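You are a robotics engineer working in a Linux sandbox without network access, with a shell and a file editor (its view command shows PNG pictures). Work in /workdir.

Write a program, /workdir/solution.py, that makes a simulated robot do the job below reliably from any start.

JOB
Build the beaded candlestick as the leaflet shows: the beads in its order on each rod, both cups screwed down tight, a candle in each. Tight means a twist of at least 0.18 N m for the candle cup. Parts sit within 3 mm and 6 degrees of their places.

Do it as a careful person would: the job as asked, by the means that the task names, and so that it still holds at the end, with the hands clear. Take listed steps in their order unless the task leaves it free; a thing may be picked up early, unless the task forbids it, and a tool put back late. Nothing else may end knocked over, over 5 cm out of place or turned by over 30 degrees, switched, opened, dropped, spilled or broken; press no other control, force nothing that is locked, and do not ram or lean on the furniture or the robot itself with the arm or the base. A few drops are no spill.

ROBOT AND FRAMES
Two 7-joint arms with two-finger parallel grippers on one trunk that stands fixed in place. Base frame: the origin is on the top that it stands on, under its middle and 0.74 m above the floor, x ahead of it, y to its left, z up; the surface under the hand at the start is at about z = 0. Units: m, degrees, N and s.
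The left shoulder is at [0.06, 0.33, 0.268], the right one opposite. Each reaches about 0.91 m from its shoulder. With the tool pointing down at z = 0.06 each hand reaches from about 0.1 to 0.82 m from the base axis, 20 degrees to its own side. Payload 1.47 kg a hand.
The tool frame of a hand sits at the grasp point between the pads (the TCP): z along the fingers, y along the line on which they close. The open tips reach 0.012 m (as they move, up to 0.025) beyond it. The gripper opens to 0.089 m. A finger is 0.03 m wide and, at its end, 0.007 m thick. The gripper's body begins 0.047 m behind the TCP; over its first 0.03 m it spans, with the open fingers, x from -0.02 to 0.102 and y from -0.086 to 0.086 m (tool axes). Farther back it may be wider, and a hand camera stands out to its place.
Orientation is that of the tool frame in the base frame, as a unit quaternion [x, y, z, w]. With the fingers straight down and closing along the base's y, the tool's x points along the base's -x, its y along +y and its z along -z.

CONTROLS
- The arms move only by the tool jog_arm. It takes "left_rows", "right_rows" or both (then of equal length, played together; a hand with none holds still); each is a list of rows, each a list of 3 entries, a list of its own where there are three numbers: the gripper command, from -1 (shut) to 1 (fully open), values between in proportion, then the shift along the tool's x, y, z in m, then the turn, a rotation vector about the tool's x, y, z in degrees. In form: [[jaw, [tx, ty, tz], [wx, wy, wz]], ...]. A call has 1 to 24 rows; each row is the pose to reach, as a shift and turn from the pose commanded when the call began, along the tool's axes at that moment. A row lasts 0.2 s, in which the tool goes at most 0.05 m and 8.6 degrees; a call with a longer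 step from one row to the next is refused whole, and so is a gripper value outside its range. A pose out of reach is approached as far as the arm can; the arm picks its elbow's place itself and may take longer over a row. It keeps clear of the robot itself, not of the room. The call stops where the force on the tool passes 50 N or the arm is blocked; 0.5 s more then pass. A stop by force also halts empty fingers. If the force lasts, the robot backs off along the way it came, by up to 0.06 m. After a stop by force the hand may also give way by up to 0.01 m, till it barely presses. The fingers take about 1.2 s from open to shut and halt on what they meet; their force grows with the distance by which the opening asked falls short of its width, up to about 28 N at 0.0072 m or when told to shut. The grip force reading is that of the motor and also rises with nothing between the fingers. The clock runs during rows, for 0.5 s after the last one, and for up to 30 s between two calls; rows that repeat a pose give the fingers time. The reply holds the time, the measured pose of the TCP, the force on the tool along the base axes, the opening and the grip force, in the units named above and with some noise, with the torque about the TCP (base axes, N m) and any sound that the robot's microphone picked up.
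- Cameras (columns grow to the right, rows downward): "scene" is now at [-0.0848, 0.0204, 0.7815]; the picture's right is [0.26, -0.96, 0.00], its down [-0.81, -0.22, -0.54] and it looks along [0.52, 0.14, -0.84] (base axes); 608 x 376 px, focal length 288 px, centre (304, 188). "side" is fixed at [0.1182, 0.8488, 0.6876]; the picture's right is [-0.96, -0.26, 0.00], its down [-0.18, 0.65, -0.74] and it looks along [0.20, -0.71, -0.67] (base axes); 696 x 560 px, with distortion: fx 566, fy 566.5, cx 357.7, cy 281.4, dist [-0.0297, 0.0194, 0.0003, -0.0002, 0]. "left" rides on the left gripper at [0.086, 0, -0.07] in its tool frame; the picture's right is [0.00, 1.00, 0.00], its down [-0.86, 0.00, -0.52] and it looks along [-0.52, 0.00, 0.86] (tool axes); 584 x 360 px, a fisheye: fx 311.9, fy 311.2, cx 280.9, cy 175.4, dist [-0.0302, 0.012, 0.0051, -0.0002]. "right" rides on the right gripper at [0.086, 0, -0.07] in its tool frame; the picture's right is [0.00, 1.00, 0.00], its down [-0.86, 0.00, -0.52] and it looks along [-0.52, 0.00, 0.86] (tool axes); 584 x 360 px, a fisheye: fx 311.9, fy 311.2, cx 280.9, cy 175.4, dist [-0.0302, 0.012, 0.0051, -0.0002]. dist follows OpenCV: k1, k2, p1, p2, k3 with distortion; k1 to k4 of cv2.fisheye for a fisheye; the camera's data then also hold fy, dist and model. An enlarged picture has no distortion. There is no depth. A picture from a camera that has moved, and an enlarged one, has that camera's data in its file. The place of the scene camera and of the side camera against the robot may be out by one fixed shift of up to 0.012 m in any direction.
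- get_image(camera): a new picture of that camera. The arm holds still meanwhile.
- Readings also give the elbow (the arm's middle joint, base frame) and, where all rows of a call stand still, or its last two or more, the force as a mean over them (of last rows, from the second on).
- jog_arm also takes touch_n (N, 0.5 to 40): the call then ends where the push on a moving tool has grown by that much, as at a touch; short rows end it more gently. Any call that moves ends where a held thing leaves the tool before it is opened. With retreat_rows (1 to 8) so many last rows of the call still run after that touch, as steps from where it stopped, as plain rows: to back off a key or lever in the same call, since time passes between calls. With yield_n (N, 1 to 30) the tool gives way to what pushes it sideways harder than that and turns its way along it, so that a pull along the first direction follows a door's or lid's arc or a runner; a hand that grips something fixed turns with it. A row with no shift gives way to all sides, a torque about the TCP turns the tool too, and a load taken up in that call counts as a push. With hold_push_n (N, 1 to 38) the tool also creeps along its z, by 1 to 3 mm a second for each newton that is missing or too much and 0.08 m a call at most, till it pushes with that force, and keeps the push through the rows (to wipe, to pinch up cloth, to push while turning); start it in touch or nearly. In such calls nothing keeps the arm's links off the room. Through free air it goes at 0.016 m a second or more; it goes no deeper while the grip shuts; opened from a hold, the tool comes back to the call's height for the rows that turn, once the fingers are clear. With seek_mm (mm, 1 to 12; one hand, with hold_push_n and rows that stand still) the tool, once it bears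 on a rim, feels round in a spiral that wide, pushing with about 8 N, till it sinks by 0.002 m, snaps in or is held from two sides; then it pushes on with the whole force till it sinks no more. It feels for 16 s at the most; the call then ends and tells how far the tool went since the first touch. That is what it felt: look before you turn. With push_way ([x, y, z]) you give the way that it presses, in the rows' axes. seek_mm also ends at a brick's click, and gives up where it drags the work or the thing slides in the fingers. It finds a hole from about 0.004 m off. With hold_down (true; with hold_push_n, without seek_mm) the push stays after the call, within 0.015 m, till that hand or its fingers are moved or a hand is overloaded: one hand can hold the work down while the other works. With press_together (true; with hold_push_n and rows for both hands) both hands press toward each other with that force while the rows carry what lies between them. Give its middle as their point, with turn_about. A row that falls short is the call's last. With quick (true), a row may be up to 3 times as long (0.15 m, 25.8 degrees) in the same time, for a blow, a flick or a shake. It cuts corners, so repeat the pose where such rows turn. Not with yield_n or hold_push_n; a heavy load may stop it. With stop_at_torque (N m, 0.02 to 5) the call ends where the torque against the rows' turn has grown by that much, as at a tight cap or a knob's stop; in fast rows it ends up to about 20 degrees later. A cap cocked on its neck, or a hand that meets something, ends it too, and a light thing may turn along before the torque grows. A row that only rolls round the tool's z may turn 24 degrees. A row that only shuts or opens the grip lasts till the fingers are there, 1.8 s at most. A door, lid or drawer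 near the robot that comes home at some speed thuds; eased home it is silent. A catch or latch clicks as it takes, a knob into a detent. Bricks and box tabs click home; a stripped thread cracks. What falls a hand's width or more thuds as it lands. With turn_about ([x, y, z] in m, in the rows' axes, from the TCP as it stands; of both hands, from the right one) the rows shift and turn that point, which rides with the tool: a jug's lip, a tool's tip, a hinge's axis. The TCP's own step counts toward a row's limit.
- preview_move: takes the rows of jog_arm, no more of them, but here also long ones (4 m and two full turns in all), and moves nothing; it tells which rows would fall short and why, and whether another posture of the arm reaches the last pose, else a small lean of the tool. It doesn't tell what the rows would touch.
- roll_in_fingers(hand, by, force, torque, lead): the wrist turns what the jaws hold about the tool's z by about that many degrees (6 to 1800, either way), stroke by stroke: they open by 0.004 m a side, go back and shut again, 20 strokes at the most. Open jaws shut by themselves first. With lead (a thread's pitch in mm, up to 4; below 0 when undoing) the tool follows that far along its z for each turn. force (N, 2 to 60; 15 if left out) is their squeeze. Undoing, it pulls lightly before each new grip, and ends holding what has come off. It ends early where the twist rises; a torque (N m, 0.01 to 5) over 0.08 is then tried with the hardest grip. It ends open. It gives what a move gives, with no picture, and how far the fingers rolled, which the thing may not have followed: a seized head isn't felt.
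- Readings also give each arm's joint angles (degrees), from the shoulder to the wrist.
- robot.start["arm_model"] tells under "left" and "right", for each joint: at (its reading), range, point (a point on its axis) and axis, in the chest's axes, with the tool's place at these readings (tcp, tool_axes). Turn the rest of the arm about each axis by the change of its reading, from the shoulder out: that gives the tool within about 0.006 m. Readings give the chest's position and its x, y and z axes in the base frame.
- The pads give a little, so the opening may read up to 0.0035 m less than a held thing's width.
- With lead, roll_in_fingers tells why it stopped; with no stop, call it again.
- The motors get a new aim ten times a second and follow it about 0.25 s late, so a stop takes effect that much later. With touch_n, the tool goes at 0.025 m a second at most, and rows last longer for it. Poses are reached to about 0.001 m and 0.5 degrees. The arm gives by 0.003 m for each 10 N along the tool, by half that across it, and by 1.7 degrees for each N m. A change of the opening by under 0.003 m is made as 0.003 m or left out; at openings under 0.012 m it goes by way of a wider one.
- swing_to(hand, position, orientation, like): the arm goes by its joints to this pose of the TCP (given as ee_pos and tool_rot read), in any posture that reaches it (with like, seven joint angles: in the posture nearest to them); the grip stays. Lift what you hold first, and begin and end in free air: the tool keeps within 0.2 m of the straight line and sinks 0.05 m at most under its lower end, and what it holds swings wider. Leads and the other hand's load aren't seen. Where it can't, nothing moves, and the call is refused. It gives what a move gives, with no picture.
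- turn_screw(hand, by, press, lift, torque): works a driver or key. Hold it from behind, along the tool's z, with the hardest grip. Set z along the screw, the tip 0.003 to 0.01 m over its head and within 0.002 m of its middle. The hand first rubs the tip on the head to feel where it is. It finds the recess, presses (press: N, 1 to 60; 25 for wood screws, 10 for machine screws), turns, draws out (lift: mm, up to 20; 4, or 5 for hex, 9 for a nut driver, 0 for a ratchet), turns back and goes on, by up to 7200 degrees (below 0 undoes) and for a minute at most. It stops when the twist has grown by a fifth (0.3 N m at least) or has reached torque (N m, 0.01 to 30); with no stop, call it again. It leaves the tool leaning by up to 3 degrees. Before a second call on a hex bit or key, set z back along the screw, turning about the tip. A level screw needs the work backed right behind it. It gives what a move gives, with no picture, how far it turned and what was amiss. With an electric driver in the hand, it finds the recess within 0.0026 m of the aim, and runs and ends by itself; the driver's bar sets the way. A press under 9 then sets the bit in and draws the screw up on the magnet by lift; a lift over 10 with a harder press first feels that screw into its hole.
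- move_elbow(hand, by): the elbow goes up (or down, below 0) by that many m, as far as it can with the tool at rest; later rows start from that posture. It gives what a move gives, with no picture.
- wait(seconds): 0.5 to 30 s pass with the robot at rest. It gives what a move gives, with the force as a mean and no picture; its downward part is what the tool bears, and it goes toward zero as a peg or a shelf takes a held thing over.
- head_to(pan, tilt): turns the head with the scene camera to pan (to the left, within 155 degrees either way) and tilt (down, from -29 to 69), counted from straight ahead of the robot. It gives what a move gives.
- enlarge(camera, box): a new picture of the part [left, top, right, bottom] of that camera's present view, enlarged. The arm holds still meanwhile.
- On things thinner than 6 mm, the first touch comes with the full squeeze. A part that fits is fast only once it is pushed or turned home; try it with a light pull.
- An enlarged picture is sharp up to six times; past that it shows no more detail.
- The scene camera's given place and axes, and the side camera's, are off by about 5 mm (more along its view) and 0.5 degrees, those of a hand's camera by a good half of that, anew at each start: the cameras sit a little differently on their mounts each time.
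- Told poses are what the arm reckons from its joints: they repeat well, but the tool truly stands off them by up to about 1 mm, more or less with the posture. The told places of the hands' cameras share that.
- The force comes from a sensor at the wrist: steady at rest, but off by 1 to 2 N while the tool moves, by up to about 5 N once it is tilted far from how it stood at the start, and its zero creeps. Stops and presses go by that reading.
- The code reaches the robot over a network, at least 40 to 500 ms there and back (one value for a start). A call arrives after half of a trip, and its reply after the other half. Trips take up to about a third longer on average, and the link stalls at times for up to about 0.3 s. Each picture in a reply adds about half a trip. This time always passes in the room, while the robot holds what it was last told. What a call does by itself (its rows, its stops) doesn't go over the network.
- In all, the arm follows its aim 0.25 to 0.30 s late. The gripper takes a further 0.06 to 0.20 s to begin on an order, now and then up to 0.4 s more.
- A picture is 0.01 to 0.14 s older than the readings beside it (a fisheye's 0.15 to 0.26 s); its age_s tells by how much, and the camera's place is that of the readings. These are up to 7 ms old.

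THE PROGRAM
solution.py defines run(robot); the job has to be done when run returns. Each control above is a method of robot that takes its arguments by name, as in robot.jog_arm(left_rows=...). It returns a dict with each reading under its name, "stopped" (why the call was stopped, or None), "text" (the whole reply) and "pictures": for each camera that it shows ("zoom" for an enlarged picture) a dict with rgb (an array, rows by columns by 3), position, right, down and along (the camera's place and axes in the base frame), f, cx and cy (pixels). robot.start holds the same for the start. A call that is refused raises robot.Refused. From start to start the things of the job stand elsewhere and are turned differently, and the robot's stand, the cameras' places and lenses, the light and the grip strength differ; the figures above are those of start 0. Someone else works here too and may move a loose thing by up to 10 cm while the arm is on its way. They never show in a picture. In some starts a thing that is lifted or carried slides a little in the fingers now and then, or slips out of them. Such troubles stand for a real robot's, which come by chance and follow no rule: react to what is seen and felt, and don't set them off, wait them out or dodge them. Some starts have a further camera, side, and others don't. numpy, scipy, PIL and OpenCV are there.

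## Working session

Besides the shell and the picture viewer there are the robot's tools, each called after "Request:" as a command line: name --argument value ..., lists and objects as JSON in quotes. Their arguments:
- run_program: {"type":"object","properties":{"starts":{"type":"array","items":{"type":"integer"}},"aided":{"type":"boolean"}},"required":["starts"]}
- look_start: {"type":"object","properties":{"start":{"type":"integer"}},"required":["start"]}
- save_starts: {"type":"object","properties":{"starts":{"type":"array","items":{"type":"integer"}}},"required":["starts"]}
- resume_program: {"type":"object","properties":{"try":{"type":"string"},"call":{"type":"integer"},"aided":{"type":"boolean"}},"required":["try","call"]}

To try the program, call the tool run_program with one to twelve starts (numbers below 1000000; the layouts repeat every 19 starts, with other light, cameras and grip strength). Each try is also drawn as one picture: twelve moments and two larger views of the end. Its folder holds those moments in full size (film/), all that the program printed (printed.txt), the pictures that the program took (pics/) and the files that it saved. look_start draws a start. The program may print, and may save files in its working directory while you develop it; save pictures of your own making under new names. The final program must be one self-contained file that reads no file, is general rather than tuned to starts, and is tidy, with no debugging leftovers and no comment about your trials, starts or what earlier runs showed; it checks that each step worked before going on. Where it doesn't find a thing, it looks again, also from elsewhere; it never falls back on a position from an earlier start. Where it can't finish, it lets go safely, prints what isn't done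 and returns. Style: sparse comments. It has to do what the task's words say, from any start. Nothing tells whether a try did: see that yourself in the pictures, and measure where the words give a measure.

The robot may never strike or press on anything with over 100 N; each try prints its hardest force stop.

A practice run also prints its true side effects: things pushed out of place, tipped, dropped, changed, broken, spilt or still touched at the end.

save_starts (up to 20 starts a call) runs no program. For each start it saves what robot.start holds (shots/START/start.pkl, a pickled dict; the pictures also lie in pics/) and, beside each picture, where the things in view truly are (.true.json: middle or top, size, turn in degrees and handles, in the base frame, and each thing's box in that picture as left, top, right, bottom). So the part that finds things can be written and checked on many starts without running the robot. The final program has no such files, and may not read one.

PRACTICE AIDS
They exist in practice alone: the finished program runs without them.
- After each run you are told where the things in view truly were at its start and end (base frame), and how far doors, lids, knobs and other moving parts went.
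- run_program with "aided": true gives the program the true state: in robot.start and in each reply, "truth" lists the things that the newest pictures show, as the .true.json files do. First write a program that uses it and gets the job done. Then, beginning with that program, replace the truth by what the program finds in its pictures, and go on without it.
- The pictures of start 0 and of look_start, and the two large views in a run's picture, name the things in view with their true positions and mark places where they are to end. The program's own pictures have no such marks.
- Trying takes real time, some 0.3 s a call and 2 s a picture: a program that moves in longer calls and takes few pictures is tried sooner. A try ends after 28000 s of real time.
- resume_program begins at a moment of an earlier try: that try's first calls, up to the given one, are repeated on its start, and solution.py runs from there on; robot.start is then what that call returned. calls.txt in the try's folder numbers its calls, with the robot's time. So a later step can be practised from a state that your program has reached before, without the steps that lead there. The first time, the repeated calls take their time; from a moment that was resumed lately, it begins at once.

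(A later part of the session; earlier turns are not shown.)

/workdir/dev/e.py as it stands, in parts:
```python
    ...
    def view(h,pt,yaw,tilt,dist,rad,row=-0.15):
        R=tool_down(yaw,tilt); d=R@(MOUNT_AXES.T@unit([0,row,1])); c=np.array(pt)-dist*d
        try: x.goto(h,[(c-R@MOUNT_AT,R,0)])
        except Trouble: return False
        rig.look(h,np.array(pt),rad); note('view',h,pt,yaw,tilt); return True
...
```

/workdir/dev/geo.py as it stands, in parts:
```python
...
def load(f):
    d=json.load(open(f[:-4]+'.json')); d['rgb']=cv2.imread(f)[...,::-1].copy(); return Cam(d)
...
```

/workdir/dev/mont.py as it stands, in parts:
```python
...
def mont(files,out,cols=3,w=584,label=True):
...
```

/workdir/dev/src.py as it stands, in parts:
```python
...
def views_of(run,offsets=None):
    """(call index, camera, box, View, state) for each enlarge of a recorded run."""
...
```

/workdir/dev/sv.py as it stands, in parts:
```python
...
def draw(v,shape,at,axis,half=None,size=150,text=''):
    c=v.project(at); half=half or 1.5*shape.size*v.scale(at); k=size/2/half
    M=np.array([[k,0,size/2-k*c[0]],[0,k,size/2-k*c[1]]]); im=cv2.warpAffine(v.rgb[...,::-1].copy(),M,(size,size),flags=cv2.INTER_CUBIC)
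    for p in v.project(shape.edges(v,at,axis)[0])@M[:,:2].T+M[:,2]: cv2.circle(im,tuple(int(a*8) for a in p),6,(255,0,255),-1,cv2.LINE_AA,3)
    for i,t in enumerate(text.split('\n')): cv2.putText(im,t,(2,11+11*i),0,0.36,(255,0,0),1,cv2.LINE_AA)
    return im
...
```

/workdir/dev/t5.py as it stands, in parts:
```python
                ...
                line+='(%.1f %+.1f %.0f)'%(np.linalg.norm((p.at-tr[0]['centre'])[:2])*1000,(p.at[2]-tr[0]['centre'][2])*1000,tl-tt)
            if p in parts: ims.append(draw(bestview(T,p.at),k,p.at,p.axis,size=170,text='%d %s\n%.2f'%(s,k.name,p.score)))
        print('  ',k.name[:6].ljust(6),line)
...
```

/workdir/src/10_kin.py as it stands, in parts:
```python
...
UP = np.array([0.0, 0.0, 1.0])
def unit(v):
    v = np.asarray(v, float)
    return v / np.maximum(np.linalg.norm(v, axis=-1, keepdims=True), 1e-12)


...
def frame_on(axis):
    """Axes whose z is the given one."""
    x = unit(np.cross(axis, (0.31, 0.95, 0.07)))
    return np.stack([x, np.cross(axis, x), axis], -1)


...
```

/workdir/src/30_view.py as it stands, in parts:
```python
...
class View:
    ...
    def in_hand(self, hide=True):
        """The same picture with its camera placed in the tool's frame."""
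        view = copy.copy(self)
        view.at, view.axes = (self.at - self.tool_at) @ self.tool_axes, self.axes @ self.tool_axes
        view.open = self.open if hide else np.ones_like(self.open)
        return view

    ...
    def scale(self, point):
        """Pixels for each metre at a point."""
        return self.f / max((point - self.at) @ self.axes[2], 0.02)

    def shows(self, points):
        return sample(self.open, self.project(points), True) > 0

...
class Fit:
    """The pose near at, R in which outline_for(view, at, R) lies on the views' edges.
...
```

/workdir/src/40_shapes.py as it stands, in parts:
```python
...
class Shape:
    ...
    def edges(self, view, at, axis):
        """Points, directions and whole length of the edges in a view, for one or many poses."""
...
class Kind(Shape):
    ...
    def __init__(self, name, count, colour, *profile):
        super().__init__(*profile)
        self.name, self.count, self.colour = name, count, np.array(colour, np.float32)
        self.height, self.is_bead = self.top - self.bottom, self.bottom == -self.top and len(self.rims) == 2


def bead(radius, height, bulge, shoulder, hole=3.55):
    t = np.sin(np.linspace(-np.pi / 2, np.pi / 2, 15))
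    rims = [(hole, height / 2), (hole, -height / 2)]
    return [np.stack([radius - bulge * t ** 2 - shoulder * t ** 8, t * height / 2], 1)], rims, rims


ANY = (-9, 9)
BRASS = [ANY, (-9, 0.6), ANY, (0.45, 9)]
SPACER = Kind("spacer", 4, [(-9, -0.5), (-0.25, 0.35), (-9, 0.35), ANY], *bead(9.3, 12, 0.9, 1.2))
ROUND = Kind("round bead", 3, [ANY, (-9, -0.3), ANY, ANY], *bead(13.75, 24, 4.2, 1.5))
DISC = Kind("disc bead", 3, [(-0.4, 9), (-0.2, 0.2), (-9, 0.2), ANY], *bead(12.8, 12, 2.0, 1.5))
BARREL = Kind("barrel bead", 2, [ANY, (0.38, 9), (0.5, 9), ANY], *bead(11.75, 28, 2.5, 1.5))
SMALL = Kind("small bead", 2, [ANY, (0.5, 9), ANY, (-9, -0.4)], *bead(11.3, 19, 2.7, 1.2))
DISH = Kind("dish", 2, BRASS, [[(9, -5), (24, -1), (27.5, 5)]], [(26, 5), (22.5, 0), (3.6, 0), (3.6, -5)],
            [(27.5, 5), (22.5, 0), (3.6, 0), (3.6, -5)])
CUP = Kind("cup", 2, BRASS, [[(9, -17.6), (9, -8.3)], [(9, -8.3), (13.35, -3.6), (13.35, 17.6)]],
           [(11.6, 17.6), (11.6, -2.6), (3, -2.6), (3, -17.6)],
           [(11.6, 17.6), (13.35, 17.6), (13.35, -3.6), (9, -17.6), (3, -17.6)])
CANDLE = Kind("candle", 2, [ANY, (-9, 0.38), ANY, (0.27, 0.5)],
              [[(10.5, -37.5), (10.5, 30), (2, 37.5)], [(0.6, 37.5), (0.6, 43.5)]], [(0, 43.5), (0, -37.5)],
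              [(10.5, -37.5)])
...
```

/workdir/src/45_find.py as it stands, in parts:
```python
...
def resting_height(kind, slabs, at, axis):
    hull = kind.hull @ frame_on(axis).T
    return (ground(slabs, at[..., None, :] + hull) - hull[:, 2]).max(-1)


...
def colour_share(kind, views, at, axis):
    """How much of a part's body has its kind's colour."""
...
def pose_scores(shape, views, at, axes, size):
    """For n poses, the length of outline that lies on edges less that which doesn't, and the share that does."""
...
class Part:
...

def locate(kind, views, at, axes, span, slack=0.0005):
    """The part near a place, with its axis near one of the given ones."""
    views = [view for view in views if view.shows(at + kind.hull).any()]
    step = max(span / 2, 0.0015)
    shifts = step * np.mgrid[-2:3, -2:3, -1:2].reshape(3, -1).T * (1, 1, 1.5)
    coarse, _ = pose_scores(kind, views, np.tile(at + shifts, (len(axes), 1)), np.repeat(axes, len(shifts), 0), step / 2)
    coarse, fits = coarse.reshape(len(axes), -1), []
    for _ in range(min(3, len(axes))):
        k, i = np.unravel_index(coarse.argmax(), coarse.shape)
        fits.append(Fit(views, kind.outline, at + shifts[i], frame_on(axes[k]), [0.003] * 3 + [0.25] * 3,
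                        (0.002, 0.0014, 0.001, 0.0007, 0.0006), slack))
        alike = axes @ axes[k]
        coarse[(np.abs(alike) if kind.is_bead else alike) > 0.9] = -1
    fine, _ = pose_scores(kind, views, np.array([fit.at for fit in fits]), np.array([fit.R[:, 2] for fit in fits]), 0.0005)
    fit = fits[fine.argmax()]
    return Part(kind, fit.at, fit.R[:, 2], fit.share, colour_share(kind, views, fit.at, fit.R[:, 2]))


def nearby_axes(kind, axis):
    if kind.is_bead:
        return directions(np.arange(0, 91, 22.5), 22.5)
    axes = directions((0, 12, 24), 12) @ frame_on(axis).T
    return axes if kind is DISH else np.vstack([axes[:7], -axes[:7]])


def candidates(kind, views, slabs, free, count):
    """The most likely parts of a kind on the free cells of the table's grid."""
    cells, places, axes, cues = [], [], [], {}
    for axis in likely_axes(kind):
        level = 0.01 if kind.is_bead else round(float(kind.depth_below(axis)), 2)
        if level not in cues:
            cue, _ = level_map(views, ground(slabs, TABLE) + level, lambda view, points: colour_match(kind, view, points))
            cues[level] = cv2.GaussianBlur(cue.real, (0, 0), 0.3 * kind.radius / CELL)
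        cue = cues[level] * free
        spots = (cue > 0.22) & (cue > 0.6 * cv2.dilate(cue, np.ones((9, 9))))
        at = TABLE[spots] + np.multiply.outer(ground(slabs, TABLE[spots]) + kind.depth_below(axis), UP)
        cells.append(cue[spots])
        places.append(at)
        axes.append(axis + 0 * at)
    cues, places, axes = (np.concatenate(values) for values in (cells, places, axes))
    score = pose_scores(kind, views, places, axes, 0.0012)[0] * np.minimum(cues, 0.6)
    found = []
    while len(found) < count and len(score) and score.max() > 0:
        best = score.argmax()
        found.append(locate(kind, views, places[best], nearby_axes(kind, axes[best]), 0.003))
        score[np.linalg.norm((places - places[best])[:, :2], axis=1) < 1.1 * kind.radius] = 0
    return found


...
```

```bash
cd /workdir; python3 - <<'E'
s=open('src/40_shapes.py').read()
a=s.index('def bead('); b=s.index('ANY =')
s=s[:a]+'''def bead(radius, height, bulge, shoulder):
    t, end = np.sin(np.linspace(-np.pi / 2, np.pi / 2, 15)), height / 2
    hole = [(4.3, end), (3.45, end - 0.8), (3.45, 0.8 - end), (4.3, -end)]
    return [np.stack([radius - bulge * t ** 2 - shoulder * t ** 8, t * end], 1)], hole, hole[1:3]


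'''+s[b:]
s=s.replace('bead(9.3, 12, 0.9, 1.2)','bead(9.4, 12, 1.1, 0.7)').replace('bead(13.75, 24, 4.2, 1.5)','bead(13.75, 24, 4.9, 1.3)').replace('bead(12.8, 12, 2.0, 1.5)','bead(12.9, 12, 2.2, 0.6)').replace('bead(11.75, 28, 2.5, 1.5)','bead(11.9, 28, 2.5, 0.5)').replace('bead(11.3, 19, 2.7, 1.2)','bead(11.35, 19, 3.3, 0.7)')
s=s.replace("self.height, self.is_bead = self.top - self.bottom, self.bottom == -self.top and len(self.rims) == 2","self.height, self.is_bead = -2 * self.bottom, name.endswith(\"bead\")").replace('"spacer"','"spacer bead"')
open('src/40_shapes.py','w').write(s)
s=open('src/45_find.py').read()
a=s.index('def locate('); b=s.index('def nearby_axes(')
s=s[:a]+'''def locate(kind, views, slabs, at, axes, span, slack):
    """The part that rests near a place, with its axis near one of the given ones."""
    views = [view for view in views if view.shows(at + kind.hull).any()] or views[:1]
    shifts = span / 2 * np.mgrid[-2:3, -2:3, 0:1].reshape(3, -1).T
    places = np.array([(at + shifts) * (1, 1, 0) + np.outer(resting_height(kind, slabs, at + shifts, axis), UP) for axis in axes])
    coarse, _ = pose_scores(kind, views, places.reshape(-1, 3), np.repeat(axes, len(shifts), 0), max(span / 4, 0.0008))
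    coarse, fits = coarse.reshape(len(axes), -1), []
    for _ in range(min(3, len(axes))):
        k, i = np.unravel_index(coarse.argmax(), coarse.shape)
        fit = Fit(views, kind.outline, places[k, i], frame_on(axes[k]), [0.003, 0.003, 0.001] + [0.25] * 3,
                  (0.002, 0.0014, 0.001, 0.0007), slack)
        length = np.mean([kind.edges(view, fit.at, fit.R[:, 2])[2] for view, _ in fit.shifts])
        fits.append((length * (fit.share - 0.3), fit))
        alike = axes @ axes[k]
        coarse[(np.abs(alike) if kind.is_bead else alike) > 0.9] = -1
    fit = max(fits, key=lambda pair: pair[0])[1]
    return Part(kind, fit.at, fit.R[:, 2], fit.share, colour_share(kind, views, fit.at, fit.R[:, 2]))


'''+s[b:]
s=s.replace("locate(kind, views, places[best], nearby_axes(kind, axes[best]), 0.003)","locate(kind, views, slabs, places[best], nearby_axes(kind, axes[best]), 0.003, (0.0007, 0.004))")
open('src/45_find.py','w').write(s)
s=open('dev/t5.py').read()
s=s.replace("if p in parts: ims","if p in parts and not k.is_bead or (k is CUP and p.score>0.2) or (p in parts and tr and tt>5): ims")
open('dev/t5.py','w').write(s)
E
python3 -m cProfile -s tottime dev/t5.py 0 3 | head -40
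```

```text
0 leaflet [0.521 0.173] -1.0 0.8s 20.9s 19
   round   *0.71/0.97(2.1 -1.1 1) *0.66/0.93(1.4 -0.7 4) *0.62/0.93(1.8 -0.6 5)
   small   *0.56/0.96(3.3 -1.4 0) *0.54/0.97(3.4 -0.9 7)
   barrel  *0.71/0.83(2.1 -0.9 4) *0.68/0.59(1.6 -0.4 2) 0.31/0.28 0.29/0.24 0.23/0.28
   spacer  *0.66/0.82(2.8 +2.5 25) *0.66/0.87(2.8 -0.7 2) *0.57/0.90(2.1 -0.4 8) *0.51/0.84 0.24/0.83 0.23/0.36 0.32/0.02
   disc b  *0.87/0.93(3.4 +1.6 2) *0.85/0.97(2.5 -0.4 1) *0.68/0.96(2.9 -0.9 2) 0.42/0.42 0.29/0.57 0.25/0.45
   dish    *0.62/0.37(2.1 +0.9 1) *0.46/0.58 0.17/0.66 0.15/0.49 0.11/0.41
   cup     *0.46/0.95 0.31/0.96 0.28/0.84 0.21/0.85 0.27/0.25
   candle  *0.76/0.95(2.4 -0.6 0) *0.65/0.81 0.23/0.33 0.27/0.14 0.14/0.29
3 leaflet [0.466 0.116] 0.0 0.6s 24.7s 19
   round   *0.67/0.78(0.6 -0.9 3) *0.66/0.97(2.3 -0.8 5) *0.58/0.96(0.7 -1.2 4)
   small   *0.63/0.83(0.9 -1.1 7) *0.58/0.96(0.7 -1.7 5)
   barrel  *0.55/0.60(2.6 -0.5 2) *0.54/0.65(2.3 -0.6 2) 0.34/0.23 0.41/0.17 0.22/0.13
   spacer  *0.60/0.85(0.6 -0.4 2) *0.48/0.72(1.0 -0.2 -5) *0.47/0.85 *0.38/0.62(2.3 +3.8 52) 0.23/0.47 0.13/0.80 0.09/0.79
   disc b  *0.82/0.97(0.5 -1.3 1) *0.71/0.97(0.1 -1.4 0) *0.65/0.97(0.3 -0.7 3) 0.34/0.61 0.32/0.62 0.33/0.21
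   dish    *0.42/0.45 *0.36/0.48(4.3 +4.1 20) 0.24/0.49 0.15/0.53 0.10/0.37
   cup     *0.60/0.83 0.31/0.59 0.28/0.87 0.25/0.89 0.29/0.14
   candle  *0.65/0.76 *0.43/0.89(1.7 -0.2 1) 0.23/0.46 0.22/0.29 0.16/0.32
         5245900 function calls (5231172 primitive calls) in 48.570 seconds

   Ordered by: internal time

   ncalls  tottime  percall  cumtime  percall filename:lineno(function)
    22435   13.980    0.001   13.980    0.001 30_view.py:51(project)
    93820   10.033    0.000   10.033    0.000 {method 'reduce' of 'numpy.ufunc' objects}
     6499    3.092    0.000    6.671    0.001 40_shapes.py:65(edges)
    22380    3.032    0.000    3.032    0.000 {remap}
     4711    2.411    0.001   17.479    0.004 30_view.py:108(normals)
     4711    1.497    0.000    6.596    0.001 30_view.py:113(edge)
    25204    0.978    0.000    4.592    0.000 10_kin.py:16(unit)
    61635    0.742    0.000    4.311    0.000 _linalg.py:2623(norm)
    25996    0.658    0.000    0.688    0.000 40_shapes.py:76(<genexpr>)
      249    0.653    0.003    0.653    0.003 {GaussianBlur}
     8946    0.633    0.000    3.645    0.000 20_space.py:54(box_distance)
    40028    0.631    0.000    0.631    0.000 _methods.py:98(_clip)
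       92    0.563    0.006   30.608    0.333 45_find.py:145(pose_scores)
     4755    0.529    0.000    3.714    0.001 30_view.py:100(contrast)
    25510    0.445    0.000    1.373    0.000 numeric.py:1556(cross)
    22380    0.440    0.000    4.536    0.000 30_view.py:10(sample)
      480    0.433    0.001    1.375    0.003 40_shapes.py:35(seen_from)
```

View /workdir/view/a.png

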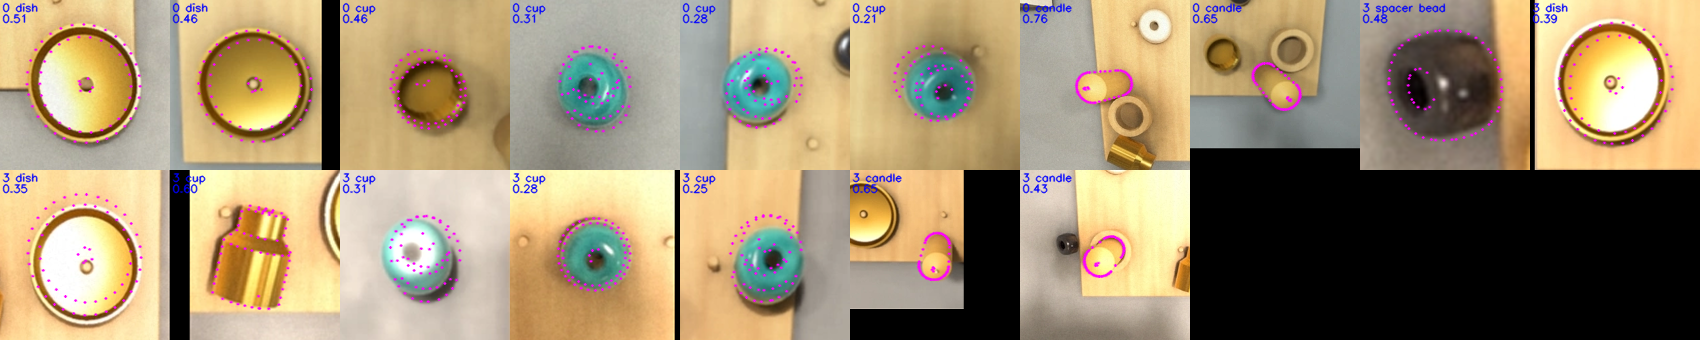

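```bash
cd /workdir; sed -i 's/BRASS = \[ANY, (-9, 0.6), ANY, (0.45, 9)\]/BRASS = [ANY, (-0.15, 0.6), ANY, (0.45, 9)]/; s/\[ANY, (-9, 0.38), ANY, (0.27, 0.5)\]/[ANY, (-0.15, 0.38), ANY, (0.27, 0.5)]/' src/40_shapes.py
cat > dev/t7.py <<'E'
from sv import *
o17=pickle.load(open('dev/offs17.pkl','rb'))
I={}
for run in('009','010','011','012','014'):
    for v in views_of(run+'_start0',o17): I[run,v.index]=v; v.open[:]=1
S=np.array([0.3947,0.0718,0]); Y=np.array([0,0,-1.])
D=[(DISH,I['010',107].in_hand(),[0,0,0.013],Y),(DISH,I['010',113],S+[0,0,0.117],UP),(DISH,I['009',44],[0.336,-0.239,0.014],UP),
 (CUP,I['012',11],S+[0,0,0.152],UP),(CUP,I['012',24],S+[0,0,0.147],UP),(CANDLE,I['014',7].in_hand(),[0,0,0.02],Y)]
ims=[]
for k,v,at,ax in D:
    at=np.array(at); g=at+np.mgrid[-0.012:0.0121:0.0007,-0.012:0.0121:0.0007].reshape(2,-1).T@frame_on(unit(v.at-at)).T[:2]
    sc,_=pose_scores(k,[v],g,ax+0*g,0.0005)
    f=Fit([v],k.outline,at,frame_on(ax),[0.004]*3+[0.02]*3,(0.001,0.0007,0.0005,0.0003),start=g[sc.argmax()])
    ims.append(draw(v,k,f.at,f.R[:,2],size=600,half=1.1*k.size*v.scale(at),text='%.2f %s'%(f.share,((f.at-at)*1000).round(1))))
mont(ims,'view/a.png',3,600)
E
python3 dev/t7.py
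```

```text
(no output)
```

```bash
cd /workdir && ls && wc -l src/*.py dev/*.py
```

```text
dev
pics
runs
shots
solution.py
src
start0
view
    7 src/00_head.py
   84 src/10_kin.py
  272 src/20_space.py
  229 src/30_view.py
  127 src/40_shapes.py
  254 src/45_find.py
  122 src/50_rig.py
   28 dev/common.py
   29 dev/e.py
   33 dev/e_stack.py
   30 dev/e_survey.py
   66 dev/fing.py
   28 dev/geo.py
   18 dev/mont.py
   27 dev/rec.py
   13 dev/sheet.py
   33 dev/src.py
   23 dev/sv.py
    7 dev/t.py
   22 dev/t2.py
   30 dev/t3.py
   11 dev/t4.py
   23 dev/t5.py
   30 dev/t6.py
   15 dev/t7.py
   31 dev/t8.py
   12 dev/truth.py
   57 dev/xlib.py
 1661 total
```

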